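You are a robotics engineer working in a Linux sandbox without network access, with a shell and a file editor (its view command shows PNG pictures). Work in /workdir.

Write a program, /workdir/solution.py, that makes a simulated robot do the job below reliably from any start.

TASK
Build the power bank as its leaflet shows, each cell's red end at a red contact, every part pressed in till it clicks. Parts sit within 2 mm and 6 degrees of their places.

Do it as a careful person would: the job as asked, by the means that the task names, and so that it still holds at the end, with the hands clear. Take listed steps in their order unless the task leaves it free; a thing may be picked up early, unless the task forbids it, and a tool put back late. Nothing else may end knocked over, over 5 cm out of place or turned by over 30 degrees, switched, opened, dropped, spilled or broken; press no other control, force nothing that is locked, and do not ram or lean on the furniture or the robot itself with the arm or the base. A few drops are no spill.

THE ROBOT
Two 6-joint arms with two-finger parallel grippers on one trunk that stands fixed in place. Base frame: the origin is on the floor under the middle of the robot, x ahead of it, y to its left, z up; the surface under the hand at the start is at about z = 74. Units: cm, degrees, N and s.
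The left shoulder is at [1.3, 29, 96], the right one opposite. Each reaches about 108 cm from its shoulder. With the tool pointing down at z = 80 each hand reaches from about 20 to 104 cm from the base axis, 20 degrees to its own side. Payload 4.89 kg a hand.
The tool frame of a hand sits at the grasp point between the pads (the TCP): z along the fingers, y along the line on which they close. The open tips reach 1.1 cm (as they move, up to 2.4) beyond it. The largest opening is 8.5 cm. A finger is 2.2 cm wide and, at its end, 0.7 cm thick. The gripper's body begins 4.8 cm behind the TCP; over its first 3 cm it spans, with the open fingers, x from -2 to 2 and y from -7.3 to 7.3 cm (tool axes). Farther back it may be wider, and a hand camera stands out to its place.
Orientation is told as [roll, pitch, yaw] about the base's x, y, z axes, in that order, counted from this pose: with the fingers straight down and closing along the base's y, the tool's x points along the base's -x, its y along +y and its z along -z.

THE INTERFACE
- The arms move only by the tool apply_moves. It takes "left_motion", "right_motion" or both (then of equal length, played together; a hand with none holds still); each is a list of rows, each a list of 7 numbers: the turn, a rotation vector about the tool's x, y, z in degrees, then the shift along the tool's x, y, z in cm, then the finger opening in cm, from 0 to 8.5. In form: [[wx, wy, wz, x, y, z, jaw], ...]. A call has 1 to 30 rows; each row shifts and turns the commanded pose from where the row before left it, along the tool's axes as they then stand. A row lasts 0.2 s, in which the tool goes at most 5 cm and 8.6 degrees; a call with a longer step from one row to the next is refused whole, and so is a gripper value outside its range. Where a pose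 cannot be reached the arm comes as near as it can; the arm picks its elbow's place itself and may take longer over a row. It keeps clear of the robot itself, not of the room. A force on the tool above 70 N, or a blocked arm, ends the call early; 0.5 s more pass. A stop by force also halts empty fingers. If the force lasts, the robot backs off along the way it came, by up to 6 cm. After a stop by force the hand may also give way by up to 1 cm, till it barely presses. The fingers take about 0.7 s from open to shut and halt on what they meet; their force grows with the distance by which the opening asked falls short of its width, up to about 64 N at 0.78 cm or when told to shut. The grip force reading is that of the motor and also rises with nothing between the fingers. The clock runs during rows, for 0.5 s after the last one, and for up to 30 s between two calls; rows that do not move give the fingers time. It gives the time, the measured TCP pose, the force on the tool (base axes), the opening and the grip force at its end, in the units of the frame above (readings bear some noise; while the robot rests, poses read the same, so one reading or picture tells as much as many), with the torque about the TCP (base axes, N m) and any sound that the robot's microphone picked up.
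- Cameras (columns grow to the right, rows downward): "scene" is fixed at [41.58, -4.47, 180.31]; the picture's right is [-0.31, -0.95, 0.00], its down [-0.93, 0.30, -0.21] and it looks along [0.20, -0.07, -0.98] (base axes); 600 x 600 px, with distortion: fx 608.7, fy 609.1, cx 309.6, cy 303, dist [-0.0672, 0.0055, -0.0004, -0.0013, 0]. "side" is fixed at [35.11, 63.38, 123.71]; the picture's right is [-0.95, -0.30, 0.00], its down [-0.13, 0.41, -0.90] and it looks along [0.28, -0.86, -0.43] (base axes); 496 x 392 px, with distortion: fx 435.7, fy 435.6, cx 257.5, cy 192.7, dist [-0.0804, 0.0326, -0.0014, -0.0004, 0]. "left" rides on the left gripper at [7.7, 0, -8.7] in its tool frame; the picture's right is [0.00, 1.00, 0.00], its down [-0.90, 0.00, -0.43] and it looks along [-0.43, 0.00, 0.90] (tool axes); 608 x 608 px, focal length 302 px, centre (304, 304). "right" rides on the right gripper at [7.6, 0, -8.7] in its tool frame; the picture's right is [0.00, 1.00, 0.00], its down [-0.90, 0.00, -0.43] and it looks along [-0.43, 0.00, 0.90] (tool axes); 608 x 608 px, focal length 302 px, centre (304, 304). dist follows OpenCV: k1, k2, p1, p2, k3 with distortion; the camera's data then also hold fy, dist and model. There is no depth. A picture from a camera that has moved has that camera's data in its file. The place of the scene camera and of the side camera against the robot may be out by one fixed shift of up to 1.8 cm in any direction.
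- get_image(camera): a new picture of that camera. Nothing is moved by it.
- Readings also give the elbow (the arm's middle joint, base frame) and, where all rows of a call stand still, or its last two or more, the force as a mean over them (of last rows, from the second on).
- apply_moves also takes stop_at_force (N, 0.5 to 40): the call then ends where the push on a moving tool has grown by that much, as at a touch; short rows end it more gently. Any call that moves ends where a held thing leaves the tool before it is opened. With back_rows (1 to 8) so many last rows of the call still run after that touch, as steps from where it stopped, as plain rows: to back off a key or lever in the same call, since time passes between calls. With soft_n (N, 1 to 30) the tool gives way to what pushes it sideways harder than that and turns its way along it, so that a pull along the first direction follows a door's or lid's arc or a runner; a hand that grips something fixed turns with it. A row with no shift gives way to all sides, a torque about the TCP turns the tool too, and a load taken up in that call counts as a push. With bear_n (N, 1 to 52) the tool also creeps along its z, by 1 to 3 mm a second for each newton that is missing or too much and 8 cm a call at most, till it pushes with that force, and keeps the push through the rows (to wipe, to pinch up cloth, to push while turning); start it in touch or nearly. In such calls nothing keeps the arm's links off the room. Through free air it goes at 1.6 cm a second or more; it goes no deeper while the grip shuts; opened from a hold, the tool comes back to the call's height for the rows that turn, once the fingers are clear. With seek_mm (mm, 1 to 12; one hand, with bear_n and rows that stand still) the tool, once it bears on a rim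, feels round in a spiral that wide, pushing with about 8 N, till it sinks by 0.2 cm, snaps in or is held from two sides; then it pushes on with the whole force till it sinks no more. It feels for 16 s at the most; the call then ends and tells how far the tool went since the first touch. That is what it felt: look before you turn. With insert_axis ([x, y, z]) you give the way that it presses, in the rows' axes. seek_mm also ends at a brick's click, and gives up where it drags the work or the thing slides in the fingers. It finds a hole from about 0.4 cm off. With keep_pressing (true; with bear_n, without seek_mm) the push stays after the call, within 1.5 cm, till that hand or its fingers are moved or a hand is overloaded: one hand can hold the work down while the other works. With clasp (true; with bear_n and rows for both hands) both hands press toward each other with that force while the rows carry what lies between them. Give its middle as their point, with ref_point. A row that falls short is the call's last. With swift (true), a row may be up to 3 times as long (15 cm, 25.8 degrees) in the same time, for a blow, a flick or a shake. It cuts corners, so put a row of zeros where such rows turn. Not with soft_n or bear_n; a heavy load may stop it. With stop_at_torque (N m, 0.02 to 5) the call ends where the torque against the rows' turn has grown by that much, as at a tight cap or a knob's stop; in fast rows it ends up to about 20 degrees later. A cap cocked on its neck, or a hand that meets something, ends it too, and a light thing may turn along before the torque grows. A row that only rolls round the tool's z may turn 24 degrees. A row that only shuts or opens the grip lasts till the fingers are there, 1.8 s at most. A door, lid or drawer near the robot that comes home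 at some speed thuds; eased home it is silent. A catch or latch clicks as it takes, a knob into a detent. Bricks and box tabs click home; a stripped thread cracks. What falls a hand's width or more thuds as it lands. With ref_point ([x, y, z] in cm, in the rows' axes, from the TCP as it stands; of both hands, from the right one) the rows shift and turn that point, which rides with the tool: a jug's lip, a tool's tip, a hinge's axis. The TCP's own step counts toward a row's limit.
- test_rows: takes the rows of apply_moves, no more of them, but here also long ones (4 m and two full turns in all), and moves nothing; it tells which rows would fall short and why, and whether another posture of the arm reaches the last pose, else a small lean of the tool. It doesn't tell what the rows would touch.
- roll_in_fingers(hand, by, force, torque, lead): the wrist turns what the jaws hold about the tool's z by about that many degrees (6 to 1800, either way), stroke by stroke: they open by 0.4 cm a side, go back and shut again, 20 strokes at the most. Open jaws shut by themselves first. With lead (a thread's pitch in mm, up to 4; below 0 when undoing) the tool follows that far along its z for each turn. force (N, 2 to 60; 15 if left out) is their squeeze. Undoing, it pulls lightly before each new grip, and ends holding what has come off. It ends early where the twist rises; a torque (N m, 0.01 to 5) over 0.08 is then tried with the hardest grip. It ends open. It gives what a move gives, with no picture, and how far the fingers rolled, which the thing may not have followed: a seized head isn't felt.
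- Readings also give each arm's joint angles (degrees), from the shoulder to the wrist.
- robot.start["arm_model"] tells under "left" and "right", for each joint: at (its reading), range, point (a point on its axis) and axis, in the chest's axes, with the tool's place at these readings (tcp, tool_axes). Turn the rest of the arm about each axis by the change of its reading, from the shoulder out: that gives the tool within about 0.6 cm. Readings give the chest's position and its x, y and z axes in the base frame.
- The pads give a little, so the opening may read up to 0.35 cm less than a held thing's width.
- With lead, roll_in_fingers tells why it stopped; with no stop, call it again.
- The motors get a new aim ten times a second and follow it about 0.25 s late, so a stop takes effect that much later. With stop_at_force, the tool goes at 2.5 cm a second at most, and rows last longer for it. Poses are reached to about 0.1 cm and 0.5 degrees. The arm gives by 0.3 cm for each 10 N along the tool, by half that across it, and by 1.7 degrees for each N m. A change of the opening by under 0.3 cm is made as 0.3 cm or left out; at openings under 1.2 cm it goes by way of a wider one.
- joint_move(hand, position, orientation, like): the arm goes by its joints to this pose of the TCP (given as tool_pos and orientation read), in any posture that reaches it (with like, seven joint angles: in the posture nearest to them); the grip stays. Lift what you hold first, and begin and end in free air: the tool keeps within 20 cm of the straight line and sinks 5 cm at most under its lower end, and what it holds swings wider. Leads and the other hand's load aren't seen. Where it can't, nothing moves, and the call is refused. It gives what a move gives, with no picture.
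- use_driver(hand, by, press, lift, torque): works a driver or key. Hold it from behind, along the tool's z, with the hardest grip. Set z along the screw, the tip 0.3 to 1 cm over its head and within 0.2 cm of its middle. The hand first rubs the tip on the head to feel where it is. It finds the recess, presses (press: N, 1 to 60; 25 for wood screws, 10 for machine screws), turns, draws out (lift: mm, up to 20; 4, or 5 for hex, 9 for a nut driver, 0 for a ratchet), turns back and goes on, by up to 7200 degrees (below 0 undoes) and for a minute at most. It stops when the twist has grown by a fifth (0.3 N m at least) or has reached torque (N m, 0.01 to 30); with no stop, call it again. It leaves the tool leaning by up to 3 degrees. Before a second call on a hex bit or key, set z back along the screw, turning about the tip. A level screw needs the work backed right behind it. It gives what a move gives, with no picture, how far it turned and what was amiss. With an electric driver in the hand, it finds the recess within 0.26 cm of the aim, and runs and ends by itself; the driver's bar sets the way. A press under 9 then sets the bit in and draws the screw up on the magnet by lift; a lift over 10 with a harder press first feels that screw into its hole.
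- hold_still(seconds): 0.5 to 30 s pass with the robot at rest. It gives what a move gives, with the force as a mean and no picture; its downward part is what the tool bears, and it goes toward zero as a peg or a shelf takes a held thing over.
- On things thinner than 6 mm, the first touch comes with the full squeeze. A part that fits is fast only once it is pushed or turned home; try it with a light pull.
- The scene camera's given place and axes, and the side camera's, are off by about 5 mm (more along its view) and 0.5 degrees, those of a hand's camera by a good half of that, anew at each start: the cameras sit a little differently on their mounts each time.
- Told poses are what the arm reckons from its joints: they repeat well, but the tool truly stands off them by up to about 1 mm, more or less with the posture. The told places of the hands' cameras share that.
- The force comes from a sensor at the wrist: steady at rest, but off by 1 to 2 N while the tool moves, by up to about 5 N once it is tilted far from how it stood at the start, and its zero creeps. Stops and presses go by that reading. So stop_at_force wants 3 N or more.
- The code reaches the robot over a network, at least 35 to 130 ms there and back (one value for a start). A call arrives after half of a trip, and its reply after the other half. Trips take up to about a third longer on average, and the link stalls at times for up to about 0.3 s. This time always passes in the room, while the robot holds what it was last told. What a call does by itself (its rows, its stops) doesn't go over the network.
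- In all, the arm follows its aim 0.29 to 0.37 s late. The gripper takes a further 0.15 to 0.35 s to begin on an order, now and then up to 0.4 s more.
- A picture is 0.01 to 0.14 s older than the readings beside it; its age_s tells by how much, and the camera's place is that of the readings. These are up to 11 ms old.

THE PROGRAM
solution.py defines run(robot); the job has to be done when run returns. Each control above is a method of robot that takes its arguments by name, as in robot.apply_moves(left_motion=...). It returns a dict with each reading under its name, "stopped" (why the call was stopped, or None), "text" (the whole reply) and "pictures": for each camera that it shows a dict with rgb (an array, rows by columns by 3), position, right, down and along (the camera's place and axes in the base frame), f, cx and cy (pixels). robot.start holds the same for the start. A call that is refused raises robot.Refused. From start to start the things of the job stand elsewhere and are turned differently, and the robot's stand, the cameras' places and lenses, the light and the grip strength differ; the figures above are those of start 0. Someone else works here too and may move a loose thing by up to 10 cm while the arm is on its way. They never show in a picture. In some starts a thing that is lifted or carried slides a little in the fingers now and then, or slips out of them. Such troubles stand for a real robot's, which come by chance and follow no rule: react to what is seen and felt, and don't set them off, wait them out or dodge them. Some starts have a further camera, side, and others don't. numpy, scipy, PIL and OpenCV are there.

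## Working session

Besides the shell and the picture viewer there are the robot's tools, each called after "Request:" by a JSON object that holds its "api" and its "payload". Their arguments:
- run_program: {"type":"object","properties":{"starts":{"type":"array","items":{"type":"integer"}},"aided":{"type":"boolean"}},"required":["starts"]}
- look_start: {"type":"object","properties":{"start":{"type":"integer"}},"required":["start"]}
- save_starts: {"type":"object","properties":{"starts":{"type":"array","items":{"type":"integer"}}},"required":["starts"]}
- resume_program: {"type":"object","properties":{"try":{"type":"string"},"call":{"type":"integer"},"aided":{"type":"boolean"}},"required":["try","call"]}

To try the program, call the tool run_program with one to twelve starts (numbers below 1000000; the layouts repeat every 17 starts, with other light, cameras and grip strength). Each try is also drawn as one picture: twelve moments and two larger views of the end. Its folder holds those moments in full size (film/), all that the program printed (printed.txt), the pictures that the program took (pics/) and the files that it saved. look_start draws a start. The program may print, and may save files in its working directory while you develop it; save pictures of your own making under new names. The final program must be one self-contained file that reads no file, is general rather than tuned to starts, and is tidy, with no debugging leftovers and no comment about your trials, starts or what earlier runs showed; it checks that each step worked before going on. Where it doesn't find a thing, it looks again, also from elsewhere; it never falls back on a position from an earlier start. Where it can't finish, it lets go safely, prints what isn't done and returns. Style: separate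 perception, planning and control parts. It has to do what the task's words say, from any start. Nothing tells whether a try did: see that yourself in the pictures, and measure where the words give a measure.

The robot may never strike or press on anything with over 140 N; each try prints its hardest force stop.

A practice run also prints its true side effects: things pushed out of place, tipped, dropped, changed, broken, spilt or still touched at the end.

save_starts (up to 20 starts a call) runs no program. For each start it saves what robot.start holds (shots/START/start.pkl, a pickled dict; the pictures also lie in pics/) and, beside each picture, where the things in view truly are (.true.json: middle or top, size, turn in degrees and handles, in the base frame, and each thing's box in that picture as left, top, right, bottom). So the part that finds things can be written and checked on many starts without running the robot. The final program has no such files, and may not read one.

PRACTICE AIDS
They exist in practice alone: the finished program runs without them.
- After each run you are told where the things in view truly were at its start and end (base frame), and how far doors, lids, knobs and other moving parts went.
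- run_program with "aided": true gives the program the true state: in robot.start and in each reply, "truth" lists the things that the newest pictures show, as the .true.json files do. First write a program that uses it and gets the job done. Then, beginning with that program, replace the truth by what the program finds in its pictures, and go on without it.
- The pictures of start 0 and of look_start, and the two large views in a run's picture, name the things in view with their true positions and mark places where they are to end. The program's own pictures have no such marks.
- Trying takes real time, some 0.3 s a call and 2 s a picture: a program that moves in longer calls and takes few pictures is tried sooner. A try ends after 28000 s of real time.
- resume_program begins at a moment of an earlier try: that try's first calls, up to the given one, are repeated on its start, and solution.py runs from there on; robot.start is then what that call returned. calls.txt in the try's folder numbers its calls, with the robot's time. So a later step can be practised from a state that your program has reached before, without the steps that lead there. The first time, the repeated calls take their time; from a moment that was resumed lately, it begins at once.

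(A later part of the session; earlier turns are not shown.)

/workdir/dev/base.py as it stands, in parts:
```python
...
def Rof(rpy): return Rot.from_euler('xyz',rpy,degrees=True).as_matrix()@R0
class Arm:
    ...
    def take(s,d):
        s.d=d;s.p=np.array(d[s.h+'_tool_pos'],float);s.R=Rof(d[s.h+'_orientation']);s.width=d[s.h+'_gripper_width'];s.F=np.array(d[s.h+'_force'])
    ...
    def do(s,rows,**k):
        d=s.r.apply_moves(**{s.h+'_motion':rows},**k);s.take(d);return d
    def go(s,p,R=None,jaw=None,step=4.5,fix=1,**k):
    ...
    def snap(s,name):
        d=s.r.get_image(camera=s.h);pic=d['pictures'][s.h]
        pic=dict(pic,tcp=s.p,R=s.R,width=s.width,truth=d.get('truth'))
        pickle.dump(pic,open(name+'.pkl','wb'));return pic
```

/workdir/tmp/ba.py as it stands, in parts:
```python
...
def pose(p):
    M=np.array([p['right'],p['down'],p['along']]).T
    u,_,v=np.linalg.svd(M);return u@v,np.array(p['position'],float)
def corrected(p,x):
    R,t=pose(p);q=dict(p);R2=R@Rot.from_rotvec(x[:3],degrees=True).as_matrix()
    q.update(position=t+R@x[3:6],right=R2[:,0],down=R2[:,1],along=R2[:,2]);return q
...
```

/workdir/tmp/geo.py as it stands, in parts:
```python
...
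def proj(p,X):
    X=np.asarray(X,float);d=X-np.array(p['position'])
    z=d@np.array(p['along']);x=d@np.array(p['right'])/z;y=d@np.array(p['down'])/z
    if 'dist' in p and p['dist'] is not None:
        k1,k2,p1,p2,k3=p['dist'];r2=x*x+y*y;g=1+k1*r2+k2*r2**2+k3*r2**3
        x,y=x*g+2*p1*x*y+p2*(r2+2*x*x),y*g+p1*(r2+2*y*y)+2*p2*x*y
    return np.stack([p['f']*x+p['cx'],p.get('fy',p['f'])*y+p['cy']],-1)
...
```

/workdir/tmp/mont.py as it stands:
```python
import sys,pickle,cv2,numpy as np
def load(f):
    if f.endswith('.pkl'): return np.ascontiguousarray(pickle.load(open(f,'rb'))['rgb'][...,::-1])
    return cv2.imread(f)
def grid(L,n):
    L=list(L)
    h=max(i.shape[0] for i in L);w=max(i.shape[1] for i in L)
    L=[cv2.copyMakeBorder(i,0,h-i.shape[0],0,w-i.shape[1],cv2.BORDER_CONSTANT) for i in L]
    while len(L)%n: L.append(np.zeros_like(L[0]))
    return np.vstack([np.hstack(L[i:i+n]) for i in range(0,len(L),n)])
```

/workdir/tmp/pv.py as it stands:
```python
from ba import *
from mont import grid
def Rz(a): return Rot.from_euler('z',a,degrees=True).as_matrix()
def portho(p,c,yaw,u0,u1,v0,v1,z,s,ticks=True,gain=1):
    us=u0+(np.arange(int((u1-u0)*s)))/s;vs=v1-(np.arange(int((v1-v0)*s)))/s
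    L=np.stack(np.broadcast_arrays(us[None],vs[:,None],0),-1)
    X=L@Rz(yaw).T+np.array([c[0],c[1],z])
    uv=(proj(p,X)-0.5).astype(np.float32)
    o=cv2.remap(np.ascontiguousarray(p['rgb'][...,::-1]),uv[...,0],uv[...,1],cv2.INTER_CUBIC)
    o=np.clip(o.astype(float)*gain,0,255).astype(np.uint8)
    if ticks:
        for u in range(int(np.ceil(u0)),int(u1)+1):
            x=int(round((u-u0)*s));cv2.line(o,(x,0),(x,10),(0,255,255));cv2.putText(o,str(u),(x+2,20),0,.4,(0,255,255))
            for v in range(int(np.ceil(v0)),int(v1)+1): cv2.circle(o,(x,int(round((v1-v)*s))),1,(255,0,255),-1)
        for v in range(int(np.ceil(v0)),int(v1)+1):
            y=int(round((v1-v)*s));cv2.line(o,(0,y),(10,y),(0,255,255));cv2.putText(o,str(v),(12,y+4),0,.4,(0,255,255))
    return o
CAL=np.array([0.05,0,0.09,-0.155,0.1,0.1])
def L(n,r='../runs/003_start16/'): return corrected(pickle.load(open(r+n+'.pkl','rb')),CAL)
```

View /workdir/tmp/a.png

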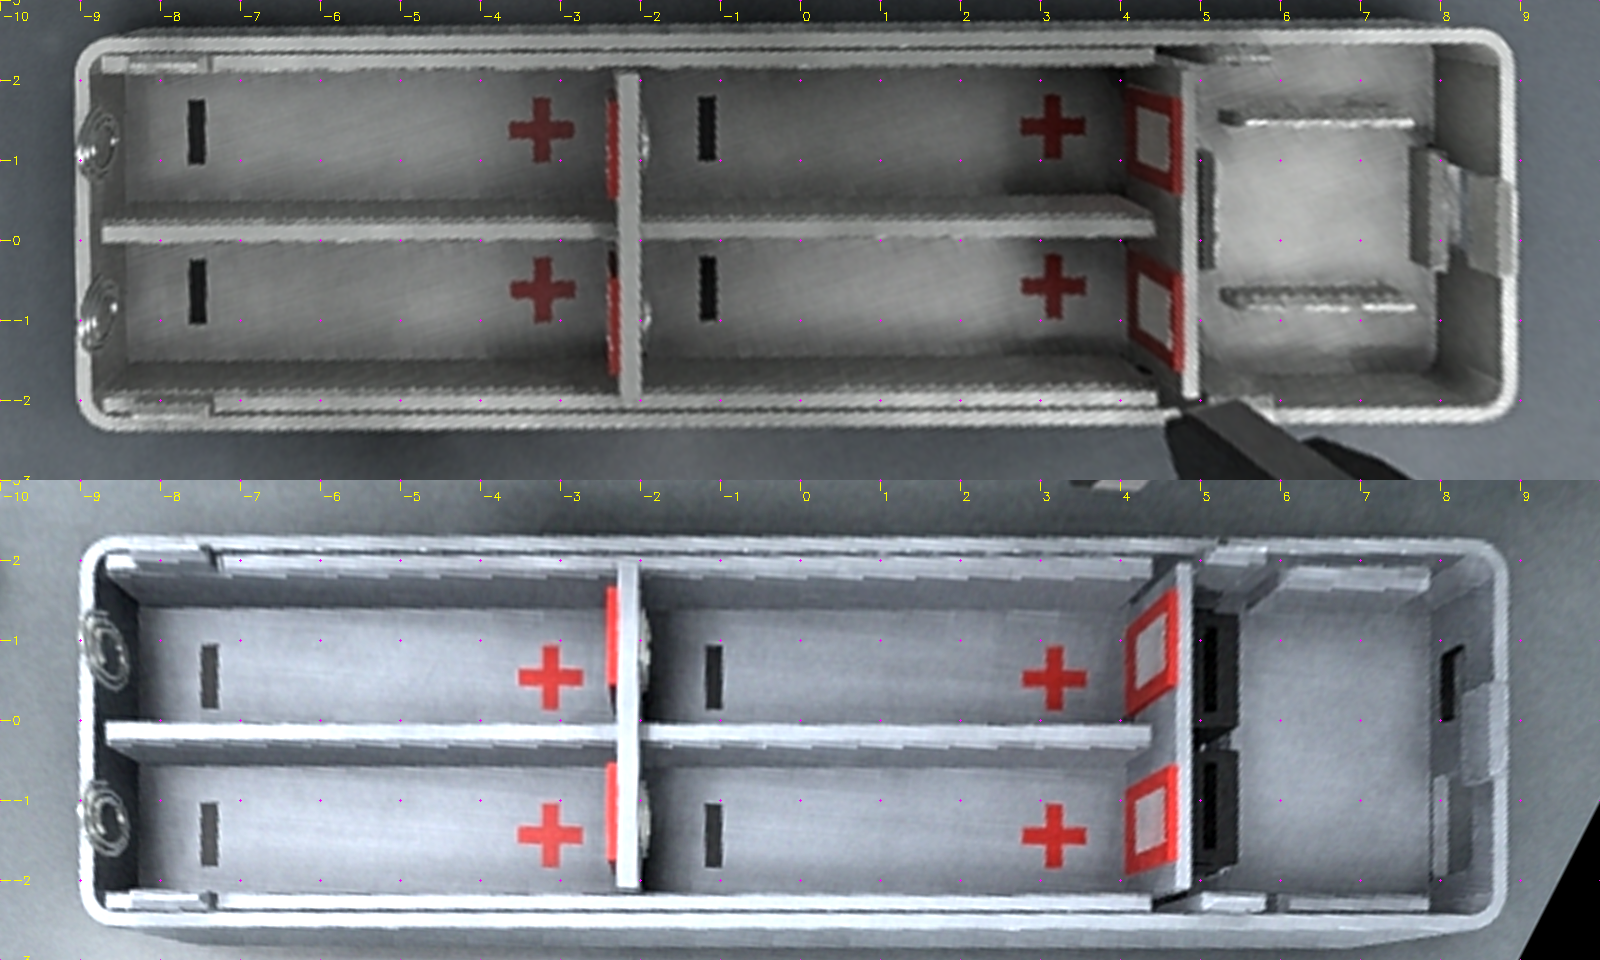

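```bash
cd /workdir; python - <<'E'
s=open('dev/base.py').read()
s=s.replace("pic=d['pictures'][s.h]\n","pic=d['pictures'][s.h]\n        if s.h+'_tool_pos' in d: s.take(d)\n        else: print('no pose',d.keys())\n")
open('dev/base.py','w').write(s)
E
cat > dev/e3.py <<'E'
def Rz(a): return Rot.from_euler('z',a,degrees=True).as_matrix()
def view(a,P,yaw,pitch,dist,name,roll=0,off=0):
    R=Rof([roll,pitch,yaw]);ang=np.radians(25.5+off)
    t=np.array(P)-R@np.array([-np.sin(ang),0,np.cos(ang)])*dist-R@np.array([7.7,0,-8.7])
    a.go(t,R);a.r.hold_still(seconds=0.5);a.snap(name)
def run(robot):
    a=Arm(robot,'right');l=Arm(robot,'left')
    l.go([55,35,105])
    a.go([50,-20,90],Rof([0,0,0]))
    W=np.array([49.9,-23,74.3])
    k=0
    for yaw in (-130,-60,0,70,140):
        for pitch,roll,dist,off in ((25,0,17,0),(-15,0,17,-15),(10,20,20,-10)):
            view(a,W,yaw,pitch,dist,f'cal_{k}',roll,off);k+=1
    a.go([55,-20,86],Rof([0,0,0]))
    pts=dict(wh=W+Rz(163)[:,0]*6.8+[0,0,.6],gr=np.array([55.5,-40.6,75.5])+Rz(-86)[:,0]*6.8,gm=np.array([55.5,-40.6,75.5])+Rz(-86)[:,0]*-2,
      torch=[70,-17.9,75.7],board=[72.2,-23.6,75.8],disp=[75.6,-18.6,75.7],fuse=[68.9,-28.3,75.4],pane=[73.7,-35.5,75.4],btn=[44.2,-44.8,74.6])
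    for yaw in (-90,0,90):
        a.go([55,-20,88],Rof([0,-25,yaw]))
        for n,P in pts.items():
            if yaw==90 and n in('gr','btn') or (yaw==-90 and n=='btn'): continue
            view(a,P,yaw,-25,9.5,f'{n}_{yaw}',off=-15)
        a.go([55,-20,88])
    a.go([55,-20,88],Rof([0,0,0]))
    for n,P in dict(pts,cover=np.array([71,-52.1,75.3])+Rz(-9)[:,0]*6.5).items():
        if n=='cover': a.go([70,-40,85],Rof([0,0,-40])); view(a,P,-40,0,12.5,f'{n}_top',off=-20)
        elif n!='btn': view(a,P,0,-10,11,f'{n}_top',off=-32)
E
cat dev/base.py dev/e3.py > solution.py
```

```text
(no output)
```

Request:
{"api": "run_program", "payload": {"starts": [16]}}

```text
start 16: the program ran to its end; ended at 171 s after 155 calls; force stops 0; side effects: none; picture: runs/004_start16/film.png
truly, at the start (base frame, cm): white bottom shell middle [49.9, -23.0, 74.7], turned 163.0 degrees; grey middle shell middle [55.5, -40.6, 75.2], turned -86.0 degrees; torch module middle [70.0, -17.9, 75.7], turned -104.0 degrees; green control board middle [72.2, -23.6, 75.8], turned -90.0 degrees; charge display middle [75.6, -18.6, 75.7], turned -86.0 degrees; red blade fuse middle [74.4, -28.9, 75.4], turned -96.0 degrees; red blade fuse middle [68.9, -28.3, 75.4], turned -96.0 degrees; teal top cover middle [71.0, -52.1, 74.6], turned -9.0 degrees; smoked window pane middle [73.7, -35.5, 75.4], turned -103.0 degrees; orange power button middle [44.2, -44.8, 74.6], turned -22.0 degrees; green lithium cell middle [48.6, 14.1, 74.9], turned 16.0 degrees; green lithium cell middle [61.7, 6.7, 75.4], turned 90.0 degrees; green lithium cell middle [65.9, 6.7, 75.4], turned -90.0 degrees; green lithium cell middle [79.8, 9.9, 74.9], turned -108.0 degrees; green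 lithium cell middle [57.5, -2.7, 75.4], turned 90.0 degrees; green lithium cell middle [61.7, -2.7, 75.4], turned -90.0 degrees
truly, at the end (base frame, cm): white bottom shell middle [49.9, -23.0, 74.7], turned 163.0 degrees; grey middle shell middle [55.5, -40.6, 75.2], turned -86.0 degrees; torch module middle [70.0, -17.9, 75.7], turned -104.0 degrees; green control board middle [72.2, -23.6, 75.8], turned -90.0 degrees; charge display middle [75.6, -18.6, 75.7], turned -86.0 degrees; red blade fuse middle [74.4, -28.9, 75.4], turned -96.0 degrees; red blade fuse middle [68.9, -28.3, 75.4], turned -96.0 degrees; teal top cover middle [71.0, -52.1, 74.6], turned -9.0 degrees; smoked window pane middle [73.7, -35.5, 75.4], turned -103.0 degrees; orange power button middle [44.2, -44.8, 74.6], turned -22.0 degrees; green lithium cell middle [48.6, 14.1, 74.9], turned 16.0 degrees; green lithium cell middle [61.7, 6.7, 75.4], turned 90.0 degrees; green lithium cell middle [65.9, 6.7, 75.4], turned -90.0 degrees; green lithium cell middle [79.8, 9.9, 74.9], turned -108.0 degrees; green lithium cell middle [57.5, -2.7, 75.4], turned 90.0 degrees; green lithium cell middle [61.7, -2.7, 75.4], turned -90.0 degrees
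se dict_keys(['stopped', 'text', 'taken', 'pictures'])
no pose dict_keys(['stopped', 'text', 'taken', 'pictures'])
no pose dict_keys(['stopped', 'text', 'taken', 'pictures'])
no pose dict_keys(['stopped', 'text', 'taken', 'pictures'])
no pose dict_keys(['stopped', 'text', 'taken', 'pictures'])
no pose dict_keys(['stopped', 'text', 'taken', 'pictures'])
no pose dict_keys(['stopped', 'text', 'taken', 'pictures'])
no pose dict_keys(['stopped', 'text', 'taken', 'pictures'])
no pose dict_keys(['stopped', 'text', 'taken', 'pictures'])
no pose dict_keys(['stopped', 'text', 'taken', 'pictures'])
no pose dict_keys(['stopped', 'text', 'taken', 'pictures'])
no pose dict_keys(['stopped', 'text', 'taken', 'pictures'])
no pose dict_keys(['stopped', 'text', 'taken', 'pictures'])
no pose dict_keys(['stopped', 'text', 'taken', 'pictures'])
no pose dict_keys(['stopped', 'text', 'taken', 'pictures'])
no pose dict_keys(['stopped', 'text', 'taken', 'pictures'])
no pose dict_keys(['stopped', 'text', 'taken', 'pictures'])
no pose dict_keys(['stopped', 'text', 'taken', 'pictures'])
no pose dict_keys(['stopped', 'text', 'taken', 'pictures'])
no pose dict_keys(['stopped', 'text', 'taken', 'pictures'])
no pose dict_keys(['stopped', 'text', 'taken', 'pictures'])
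no pose dict_keys(['stopped', 'text', 'taken', 'pictures'])
no pose dict_keys(['stopped', 'text', 'taken', 'pictures'])
no pose dict_keys(['stopped', 'text', 'taken', 'pictures'])
no pose dict_keys(['stopped', 'text', 'taken', 'pictures'])
no pose dict_keys(['stopped', 'text', 'taken', 'pictures'])
no pose dict_keys(['stopped', 'text', 'taken', 'pictures'])
no pose dict_keys(['stopped', 'text', 'taken', 'pictures'])
no pose dict_keys(['stopped', 'text', 'taken', 'pictures'])
no pose dict_keys(['stopped', 'text', 'taken', 'pictures'])
no pose dict_keys(['stopped', 'text', 'taken', 'pictures'])
no pose dict_keys(['stopped', 'text', 'taken', 'pictures'])
no pose dict_keys(['stopped', 'text', 'taken', 'pictures'])
no pose dict_keys(['stopped', 'text', 'taken', 'pictures'])
no pose dict_keys(['stopped', 'text', 'taken', 'pictures'])
no pose dict_keys(['stopped', 'text', 'taken', 'pictures'])
no pose dict_keys(['stopped', 'text', 'taken', 'pictures'])
no pose dict_keys(['stopped', 'text', 'taken', 'pictures'])
go [ 82.4  -57.3   79.04] err [-5.22  8.74  2.43] [0.24 0.45 0.1 ] stopped in row 5 (right hand): the arm was blocked; the commanded pose is now the measured one []
no pose dict_keys(['stopped', 'text', 'taken', 'pictures'])
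```

```bash
cd /workdir; sed -i "/no pose/d" dev/base.py; sed -i "s/a.r.hold_still(seconds=0.5)/a.take(a.r.hold_still(seconds=0.5))/" dev/e3.py; cd tmp; cat > cal2.py <<'E'
from pv import *
r='../runs/004_start16/'
P=[pickle.load(open(r+f'cal_{k}.pkl','rb')) for k in range(15)]
W=((49.9,-23.0),163)
marks=[(u,v,k) for u,k in((-3.55,'+'),(3.55,'+'),(-8.35,'-'),(-1.25,'-')) for v in(-1.1,1.1)]
def shape(k,s,n):
    g=(np.arange(n)-(n-1)/2)/s;U,V=np.meshgrid(g,g)
    m=(abs(U)<.115)&(abs(V)<.44)
    if k=='+': m|=(abs(V)<.115)&(abs(U)<.44)
    return cv2.GaussianBlur(m.astype(np.float32),(0,0),s*0.04)
obs=[];L=[]
for i,p in enumerate(P):
    q=corrected(p,np.array([0.05,0,0.09,-0.155,0.2,-0.2]))
    for j,(u,v,k) in enumerate(marks):
        s=50;o=portho(q,*W,u-1,u+1,v-1,v+1,74.2,s,False).astype(np.float32)
        f=-o[...,1] if k=='-' else (o[...,2]-o[...,1])
        T=shape(k,s,61);m=cv2.matchTemplate(f,T,cv2.TM_CCOEFF_NORMED);_,sc,_,(x,y)=cv2.minMaxLoc(m)
        if sc<0.85 or min(x,y)<1 or max(x,y)>m.shape[0]-2: continue
        dx=.5*(m[y,x-1]-m[y,x+1])/(m[y,x-1]-2*m[y,x]+m[y,x+1]);dy=.5*(m[y-1,x]-m[y+1,x])/(m[y-1,x]-2*m[y,x]+m[y+1,x])
        X=Rz(W[1])@[u-1+(x+dx+30)/s,v+1-(y+dy+30)/s,0]+[*W[0],74.2]
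        obs.append((i,j,*proj(q,X)))
obs=np.array(obs);print(len(obs),np.bincount(obs[:,0].astype(int)),np.bincount(obs[:,1].astype(int)))
def res(x):
    Q=[corrected(p,x[:6]) for p in P];X=x[7:].reshape(-1,3)
    for q in Q: q['f']*=1+x[6]*FF
    return np.concatenate([proj(Q[int(i)],X[int(j)])-(u,v) for i,j,u,v in obs])
for FF in (0,1):
    x0=np.r_[np.zeros(7),np.concatenate([Rz(W[1])@[u,v,0]+[*W[0],74.2] for u,v,k in marks])]
    R=least_squares(res,x0,loss='soft_l1');print(R.x[:7]);e=res(R.x).reshape(-1,2);print('rms px',e.std(0))
    print((R.x[7:].reshape(-1,3)-[*W[0],74])@Rz(W[1]))
    if not FF:
        for i in range(15): print(i,e[obs[:,0]==i].mean(0),e[obs[:,0]==i].std(0))
E
python cal2.py
```

```text
105 [8 8 6 7 6 6 8 6 8 8 8 8 6 4 8] [11 11 13 13 14 14 15 14]
[ 0.096 -0.049  0.137 -0.139  0.157 -0.017 -1.318]
rms px [0.139 0.217]
[[-3.283 -1.128  0.28 ]
 [-3.295  1.096  0.278]
 [ 3.826 -1.086  0.262]
 [ 3.813  1.135  0.258]
 [-8.078 -1.15   0.277]
 [-8.097  1.07   0.266]
 [-0.977 -1.11   0.268]
 [-0.992  1.112  0.261]]
0 [0.02  0.129] [0.064 0.025]
1 [-0.057  0.009] [0.101 0.116]
2 [-0.043 -0.206] [0.076 0.034]
3 [ 0.002 -0.012] [0.051 0.086]
4 [0.067 0.268] [0.032 0.021]
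5 [-0.162 -0.213] [0.063 0.074]
6 [0.084 0.22 ] [0.057 0.074]
7 [0.011 0.198] [0.108 0.03 ]
8 [0.088 0.056] [0.069 0.047]
9 [ 0.188 -0.497] [0.027 0.056]
10 [ 0.101 -0.117] [0.101 0.1  ]
11 [-0.048 -0.061] [0.038 0.044]
12 [-0.35   0.257] [0.048 0.067]
13 [-0.128 -0.207] [0.077 0.025]
14 [0.024 0.098] [0.049 0.032]
[ 0.095 -0.049  0.137 -0.139  0.156 -0.012 -0.   ]
rms px [0.139 0.216]
[[-3.283 -1.128  0.28 ]
 [-3.295  1.096  0.279]
 [ 3.826 -1.086  0.263]
 [ 3.813  1.135  0.258]
 [-8.077 -1.15   0.278]
 [-8.097  1.07   0.266]
 [-0.977 -1.11   0.268]
 [-0.992  1.112  0.261]]
```

```bash
cd /workdir/tmp; sed -i 's/^CAL=.*/CAL=np.array([0.096,-0.049,0.137,-0.139,0.157,-0.017])/' pv.py; python -c "
from pv import *
from mont import load
r='../runs/004_start16/'
def c(n,s=2.0,w=300,h=220):
    a=load(r+n+'.pkl');a=a[223-h//2:223+h//2,304-w//2:304+w//2]
    a=(255*(a/255.)**0.7).astype(np.uint8)
    return cv2.resize(a,None,fx=s,fy=s,interpolation=cv2.INTER_CUBIC)
cv2.imwrite('a.png',grid([c(n) for n in ('wh_-90','wh_0','wh_90','gr_-90','gr_0','gm_0')],3))
cv2.imwrite('b.png',grid([c(n+'_'+y,2,180,150) for y in ('-90','0','90') for n in ('torch','board','disp','fuse','pane')]+[c('btn_0',2,180,150)],5))
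"
```

```text
(no output)
```

View /workdir/tmp/a.png

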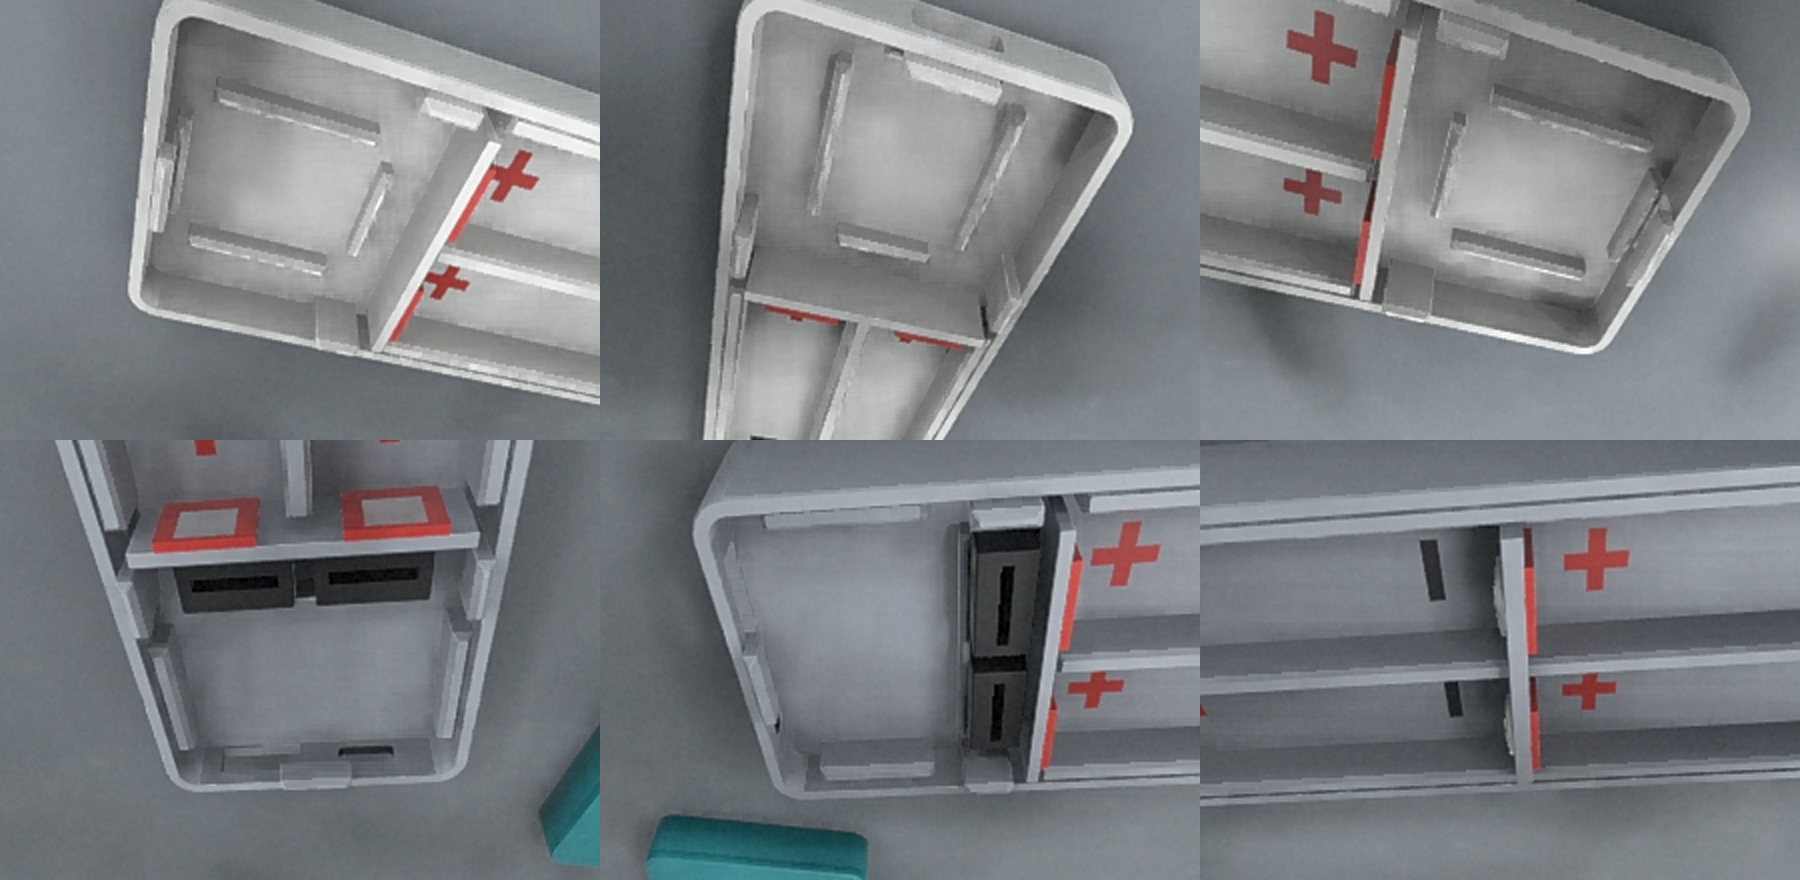

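View /workdir/tmp/b.png

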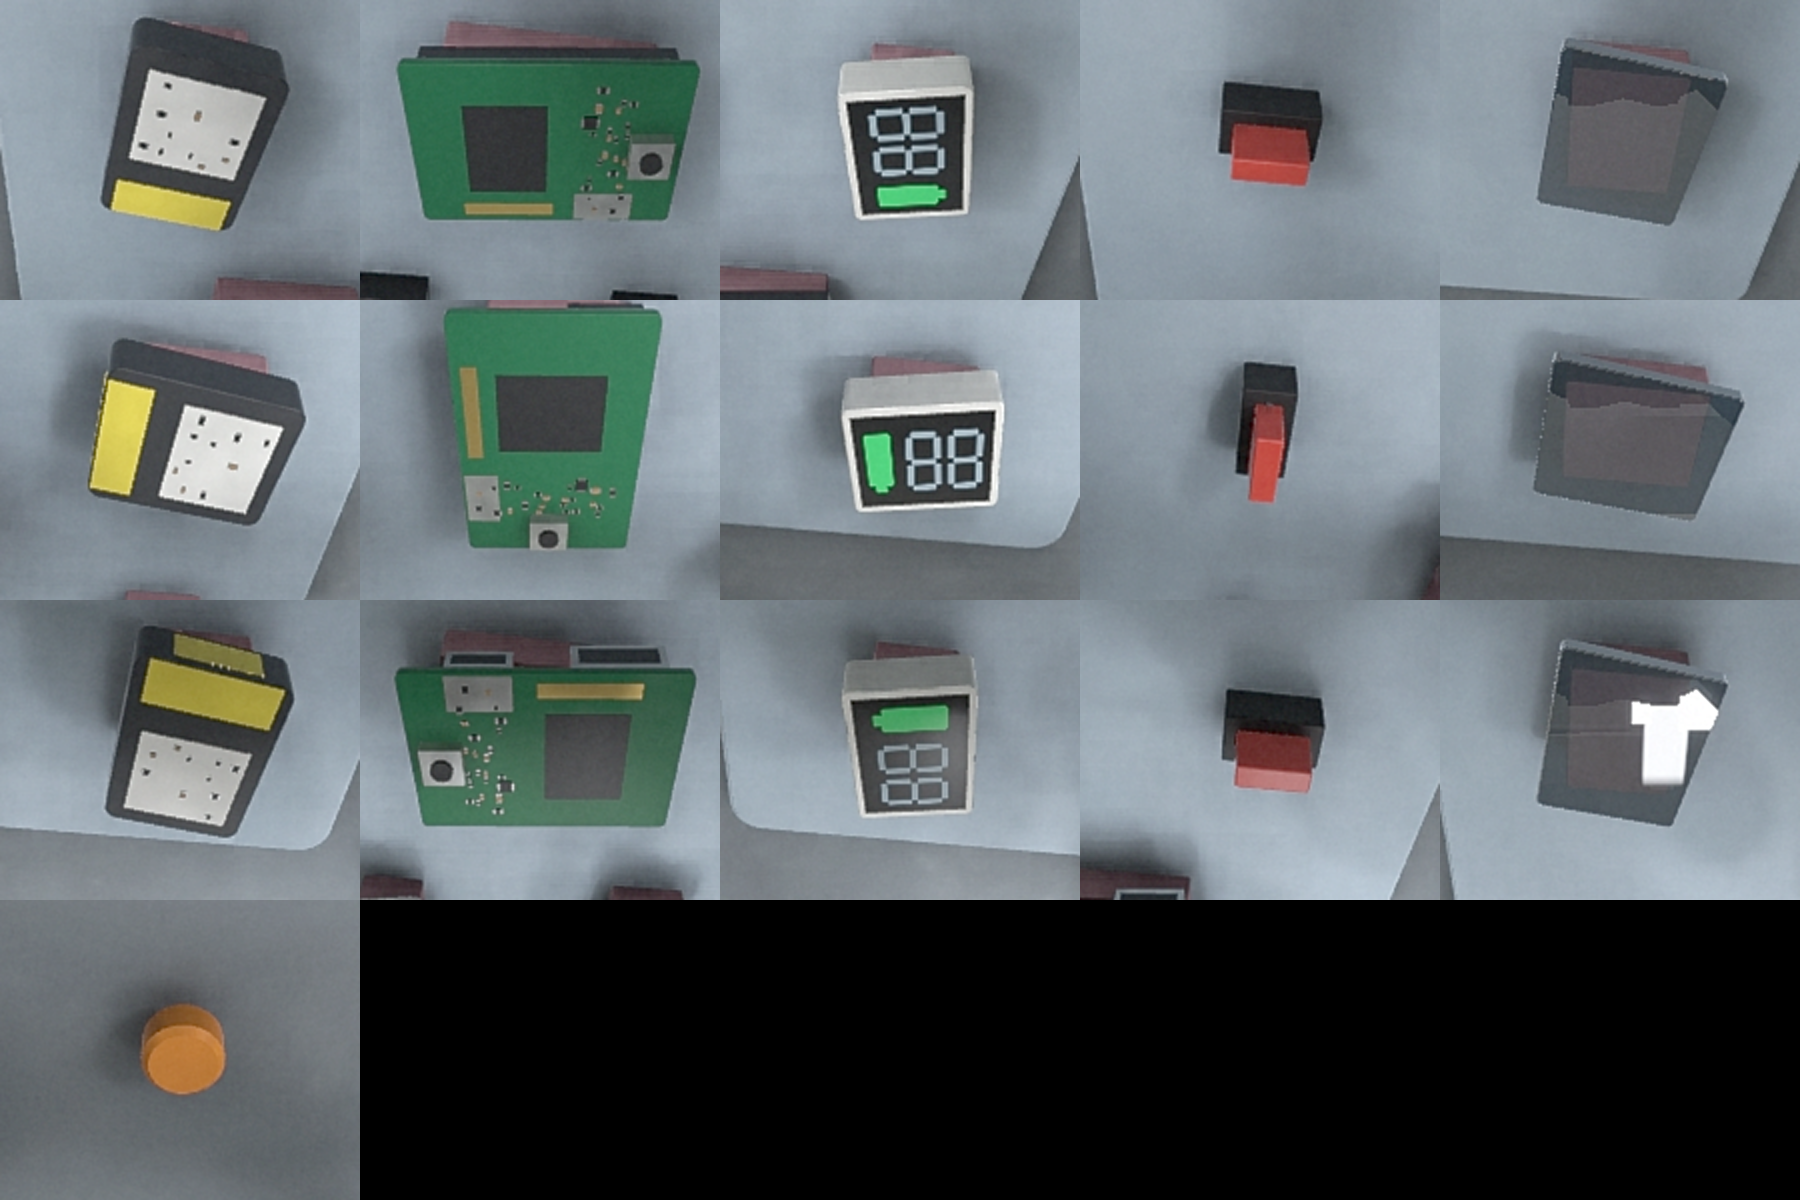

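```bash
cd /workdir/tmp; cat > xs.py <<'E'
from pv import *
from scipy.ndimage import maximum_filter
ALL={f.split('/')[-2][:3]+'_'+f.split('/')[-1][:-4]:corrected(pickle.load(open(f,'rb')),CAL) for f in glob.glob('../runs/00[34]_start16/*.pkl')}
def section(part,axis,a0,a1,b0,b1,z0,z1,s=100,maxd=19,names=None):
    "edges running along `axis` between a0..a1; map over (b,z)"
    c,yaw=part;bs=np.arange(b0,b1,1/s);zs=np.arange(z1,z0,-1/s);A=np.linspace(a0,a1,9)
    a,b,z=np.broadcast_arrays(A[:,None,None],bs[None,None],zs[None,:,None])
    X=np.stack([a,b,z] if axis=='u' else [b,a,z],-1)@Rz(yaw).T+[*c,74]
    acc=0;n=0
    for k,p in ALL.items():
        if names and not any(i in k for i in names): continue
        m=X.reshape(-1,3).mean(0);uv0=proj(p,m)
        if np.linalg.norm(m-p['position'])>maxd or not(20<uv0[0]<588 and 20<uv0[1]<345) or (m-p['position'])@p['along']<0: continue
        uv=(proj(p,X)-.5).astype(np.float32);im=np.log(p['rgb'].astype(np.float32)+10)
        v=np.mean([cv2.remap(im,u[...,0],u[...,1],cv2.INTER_CUBIC) for u in uv],0)
        g=np.linalg.norm(np.gradient(cv2.GaussianBlur(v,(0,0),1),axis=1),axis=2);acc=acc+np.log(g+0.004);n+=1
    m=acc/n;m=np.exp(m)-0.004
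    pk=(m==maximum_filter(m,9))&(m>0.3*m.max());I=np.argwhere(pk);I=I[np.argsort(I[:,1])]
    print(axis,a0,a1,'n',n,' '.join(f'({bs[j]:.2f},{zs[i]:.2f}:{m[i,j]/m.max():.1f})' for i,j in I if 0<i<len(zs)-1))
    o=cv2.cvtColor((255*np.sqrt(np.clip(m/m.max(),0,1))).astype(np.uint8),cv2.COLOR_GRAY2BGR)
    for b in np.arange(np.ceil(b0),b1):
        cv2.putText(o,str(int(b)),(int((b-b0)*s),12),0,.4,(0,255,255))
        for z in np.arange(np.ceil(z0),z1): cv2.circle(o,(int((b-b0)*s),int((z1-z)*s)),2,(255,0,255),-1)
    return o
W=((49.9,-23.0),163.25);G=((55.5,-40.6),-86)
E
python -c "
from xs import *
o=[section(W,'u',-6,-4.5,-2.8,2.8,0,2),section(W,'u',6.8,7.8,-2.8,2.8,0,2),section(W,'v',-.4,.4,4.2,9.8,0,2),
section(G,'u',-6,-4.5,-2.8,2.8,0,2.8),section(G,'u',7,8,-2.8,2.8,0,2.8),section(G,'v',.6,1.2,4.2,9.8,0,2.8),
section(G,'u',5.5,5.7,-2.8,2.8,0,2.8),section(G,'v',.7,1.5,-9.8,-4.2,0,2.8),section(G,'v',.7,1.5,-4.5,1.1,0,2.8)]
cv2.imwrite('a.png',grid(o,3))
"
```

```text
u -6 -4.5 n 22 (-2.65,0.86:0.4) (-2.55,1.22:0.7) (-2.37,1.21:0.6) (-2.31,1.29:0.4) (-2.30,1.21:0.6) (-2.19,1.57:0.3) (-2.13,1.21:0.4) (0.10,1.21:0.4) (2.28,1.20:0.5) (2.32,1.28:0.5) (2.35,1.22:0.5) (2.36,1.05:0.3) (2.39,0.99:0.3) (2.54,1.22:1.0) (2.54,0.09:0.3) (2.64,0.66:0.3)
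u 6.8 7.8 n 19 (-2.54,1.19:0.6) (-2.34,1.19:0.7) (1.29,0.69:0.4) (2.37,1.18:0.4) (2.57,1.18:1.0) (2.63,0.69:0.4)
v -0.4 0.4 n 19 (4.84,1.48:1.0) (5.04,1.49:0.5) (5.76,0.73:0.6) (8.87,0.79:0.3) (8.91,0.74:0.4) (8.94,0.67:0.4) (9.33,1.19:0.6)
u -6 -4.5 n 15 (-2.52,2.08:0.4) (-2.45,1.42:0.3) (-2.43,1.59:0.3) (-2.33,2.04:0.7) (-2.33,1.65:0.4) (-2.29,2.16:0.7) (-2.29,1.81:0.4) (-2.26,2.08:0.8) (-2.23,1.34:0.4) (-2.21,2.33:0.5) (-2.19,2.57:0.4) (-2.18,1.74:0.3) (-2.15,2.72:0.3) (-2.11,2.79:0.3) (-2.09,1.04:0.3) (-2.09,2.06:0.4) (-0.08,2.08:0.4) (-0.08,1.08:0.3) (-0.07,1.19:0.3) (-0.06,1.52:0.3) (0.13,2.08:0.4) (0.14,1.26:0.3) (0.15,1.09:0.5) (0.16,1.94:0.4) (2.15,1.94:0.3) (2.17,2.07:0.4) (2.21,2.30:0.3) (2.24,2.41:0.4) (2.24,2.50:0.3) (2.26,2.60:0.4) (2.27,1.69:0.4) (2.35,2.16:1.0) (2.36,2.30:0.4) (2.36,2.02:0.9) (2.51,1.73:0.5) (2.51,1.58:0.6) (2.58,2.08:0.7) (2.73,1.51:0.3)
u 7 8 n 6 (-2.71,0.55:0.3) (-2.69,0.45:0.3) (-2.65,0.71:0.5) (-2.62,0.28:0.4) (-2.60,0.39:0.3) (-2.59,0.14:0.5) (-2.50,1.63:0.4) (-2.49,1.48:0.3) (-2.48,1.42:0.3) (-2.46,1.30:0.4) (-2.39,2.24:0.5) (-2.37,2.50:0.6) (-2.36,2.07:1.0) (-2.36,1.58:0.4) (-2.32,1.76:0.5) (-2.30,1.93:0.7) (-2.28,1.88:0.7) (-2.27,2.75:0.4) (-2.27,1.42:0.4) (-2.21,2.44:0.5) (-2.19,2.13:0.3) (-2.10,0.83:0.4) (2.10,2.51:0.5) (2.15,2.44:0.5) (2.18,2.69:0.4) (2.20,2.26:0.5) (2.27,1.90:0.6) (2.28,2.17:0.5) (2.32,1.79:0.4) (2.34,1.72:0.4) (2.35,2.08:0.5) (2.41,1.89:0.3) (2.42,1.63:0.4) (2.50,1.53:0.3) (2.52,1.46:0.3) (2.54,2.09:0.6) (2.55,1.36:0.3) (2.57,1.29:0.4) (2.59,1.95:0.4) (2.65,1.83:0.5) (2.68,1.51:0.4) (2.74,1.32:0.4) (2.76,0.38:0.3)
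v 0.6 1.2 n 8 (4.64,1.66:0.3) (4.78,2.39:0.4) (4.83,2.62:0.4) (4.92,2.14:0.5) (4.98,2.37:1.0) (5.36,1.80:0.4) (5.39,1.95:0.7) (5.42,2.16:0.4) (5.50,1.75:0.4) (5.51,1.67:0.4) (5.54,1.97:0.8) (5.59,2.37:0.4) (5.83,1.96:0.4) (5.88,1.47:0.3) (5.91,1.86:0.4) (5.97,1.76:0.4)
u 5.5 5.7 n 11 (-2.77,1.04:0.3) (-2.71,1.40:0.3) (-2.68,0.45:0.4) (-2.64,0.61:0.5) (-2.61,0.24:0.6) (-2.60,0.17:0.6) (-2.55,2.05:0.3) (-2.45,1.10:0.4) (-2.34,1.80:0.4) (-2.32,1.71:0.4) (-2.32,1.57:0.4) (-2.31,1.65:0.4) (-2.30,0.20:0.4) (-2.29,1.95:0.7) (-2.29,0.02:0.3) (-2.27,0.11:0.3) (-2.26,1.26:0.6) (-2.21,2.54:0.4) (-2.19,2.63:0.3) (-2.18,2.38:0.4) (-2.16,1.00:0.3) (-2.15,2.47:0.4) (-2.11,0.87:0.3) (-2.08,2.05:0.3) (-2.08,2.25:0.7) (-2.04,1.34:0.5) (-1.98,1.45:0.3) (-1.92,2.47:0.5) (-1.91,2.79:0.3) (-1.90,0.98:0.4) (-1.86,0.35:0.3) (-1.82,0.76:0.4) (-1.74,1.54:0.8) (-1.65,1.91:0.6) (-1.52,1.67:0.3) (-1.49,1.75:0.3) (-1.47,1.92:0.3) (-0.33,1.93:0.4) (-0.17,2.25:0.4) (-0.16,2.37:0.4) (-0.16,1.94:1.0) (-0.15,1.39:0.3) (-0.11,2.27:0.4) (-0.06,2.09:0.4) (0.09,2.56:0.3) (0.09,1.71:0.4) (0.09,1.63:0.4) (0.12,1.94:1.0) (0.14,1.53:0.4) (0.15,1.37:0.4) (0.16,1.24:0.3) (0.17,1.13:0.3) (0.33,1.94:0.6) (1.47,1.90:0.5) (1.61,2.16:0.5) (1.67,1.90:0.8) (1.71,1.65:0.3) (1.94,2.45:0.3) (1.96,2.74:0.3) (2.07,1.68:0.3) (2.12,2.24:0.4) (2.18,2.49:0.4) (2.26,2.00:0.4) (2.27,1.47:0.4) (2.27,2.38:0.4) (2.31,2.10:0.4) (2.32,1.82:0.3) (2.33,1.93:0.3) (2.33,1.17:0.3) (2.34,1.87:0.3) (2.34,0.69:0.3) (2.37,1.01:0.3) (2.47,0.80:0.3) (2.54,2.11:0.8) (2.56,0.27:0.3) (2.62,1.83:0.4) (2.63,0.95:0.3) (2.71,1.44:0.5)
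v 0.7 1.5 n 15 (-9.34,2.03:0.4) (-9.14,2.13:0.4) (-9.09,1.94:0.3) (-9.07,2.42:0.4) (-9.07,2.35:0.4) (-9.06,2.02:0.4) (-9.06,1.53:0.4) (-9.00,2.17:0.4) (-8.97,1.72:0.5) (-8.25,1.17:1.0) (-8.17,1.34:0.3) (-8.02,1.17:1.0)
v 0.7 1.5 n 15 (-2.48,1.87:0.3) (-2.45,1.41:0.4) (-2.44,1.64:0.3) (-2.38,1.50:0.3) (-2.34,2.03:0.4) (-2.31,2.38:0.4) (-2.28,2.21:0.3) (-2.26,2.15:0.3) (-2.05,2.38:0.5) (-2.00,2.22:0.3) (-1.99,2.49:0.3) (-1.94,2.31:0.4) (-1.94,2.01:0.4) (-1.92,1.94:0.3) (-1.90,2.17:0.4) (-1.15,1.19:0.8) (-1.12,0.85:0.3) (-0.99,1.44:0.3) (-0.92,1.18:1.0)
```

View /workdir/tmp/a.png

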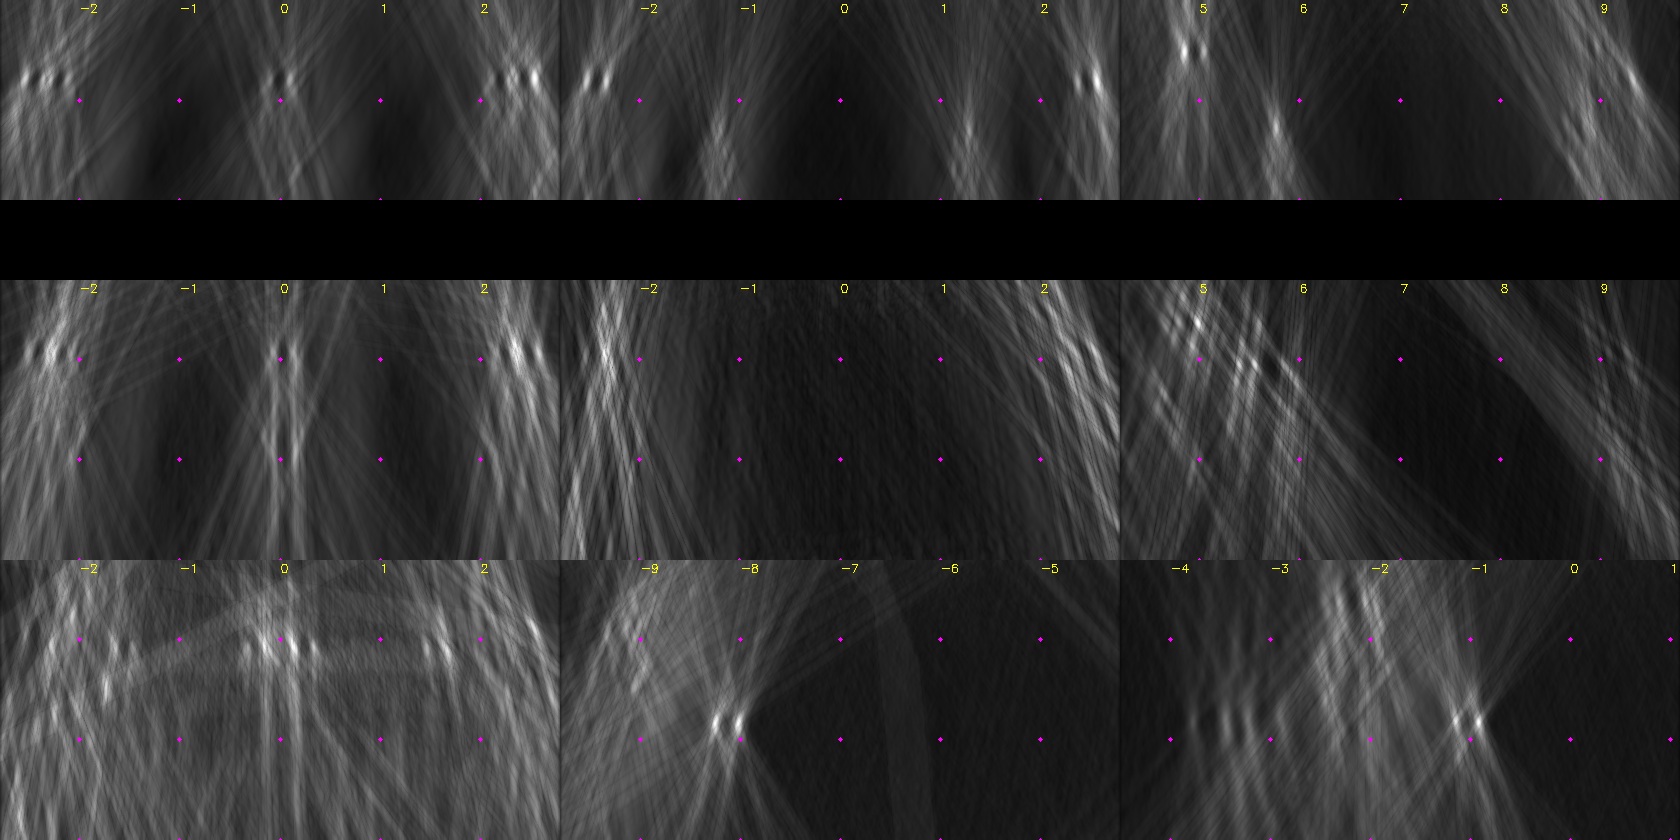

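```bash
cd /workdir
cat > dev/e4.py <<'E'
def Rz(a): return Rot.from_euler('z',a,degrees=True).as_matrix()
def tip(w): return np.interp(w,[0,2,3.5,5,6.8,8.5],[2.4,2.42,2.33,2.12,1.7,1.09])
def truth(robot,name,near=None):
    T=robot.get_image(camera='scene')['truth']+robot.get_image(camera='right')['truth']
    L=[t for t in T if name in t['name']]
    if near is not None: L.sort(key=lambda t:np.linalg.norm(np.array(t['centre'][:2])-near[:2]))
    return L[0] if L else None
def say(tag,a):
    d=a.d;print(tag,np.round(a.p,2),'tip',round(a.p[2]-tip(a.width)-74,2),'F',a.F,'w',a.width,d['right_grip_force'],(d['stopped'] or '')[:60],{k:v for k,v in d.items() if 'sound' in k or 'hear' in k},[l for l in d['text'].split('\n') if ':' not in l or 'click' in l])
def jaw(a,j): a.jaw=j;a.do([[0]*6+[j]]*2)
def down(a,dz,f,step=0.1):
    n=min(30,int(np.ceil(dz/step)));return a.do([[0,0,0,0,0,dz/n,a.jaw]]*n,stop_at_force=f)
def up(a,dz): a.go(a.p+[0,0,dz])
def pick(a,c,yaw,tipz,w,op=1.2,sq=0.3):
    a.go([c[0],c[1],82],Rof([0,0,yaw]),jaw=w+op);a.go([c[0],c[1],tipz+tip(w)]);jaw(a,w-sq);say('grip',a);up(a,4)
def press(a,P,yaw,top,name):
    a.go([P[0],P[1],top+2.4+0.8],Rof([0,0,yaw]),jaw=0);down(a,2,4);say(' touch',a)
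    for i in range(14):
        a.do([[0,0,0,0,0,0.12,0]]);say('  p',a)
        if a.F[2]>40 or 'click' in a.d['text']:break
    up(a,3);print(truth(a.r,name,P))
def run(robot):
    a=Arm(robot,'right');l=Arm(robot,'left')
    l.go([55,35,105])
    a.go([50,-20,90],Rof([0,0,0]))
    pick(a,[49.9,-23],-16.75,74.2,5.1,2);a.go([45,-10,80],Rof([0,0,90]));down(a,5,5,.2);say('put',a);jaw(a,7);up(a,8)
    t=truth(robot,'white');print(t);C=np.array(t['centre'])*[1,1,0];Y=t['yaw']
    for c,y,v in (((57.5,-2.7,75.4),90,1.11),((61.7,-2.7,75.4),-90,-1.11)):
        pick(a,c,y,c[2]-0.3,1.84);a.snap(f'held{v}')
        P=C+Rz(Y)@[-5.72,v,0];a.go([P[0],P[1],80],Rof([0,0,Y]));a.snap(f'over{v}');down(a,3.5,4);say('set',a);jaw(a,2.3);say('open',a);up(a,3);print(truth(robot,'cell',P));a.snap(f'laid{v}')
        press(a,P,Y,76.6,'cell');up(a,3)
    pick(a,[70,-17.9],-104,75.8,2.2);a.snap('heldtorch');P=C+Rz(Y)@[7.31,0,0];a.go([P[0],P[1],79],Rof([0,0,Y]));a.snap('overtorch');down(a,3,4);say('set',a);jaw(a,2.8);up(a,3);print(truth(robot,'torch'))
    press(a,P,Y,75.6,'torch');a.snap('torchin')
E
cat dev/base.py dev/e4.py > solution.py
```

```text
(no output)
```

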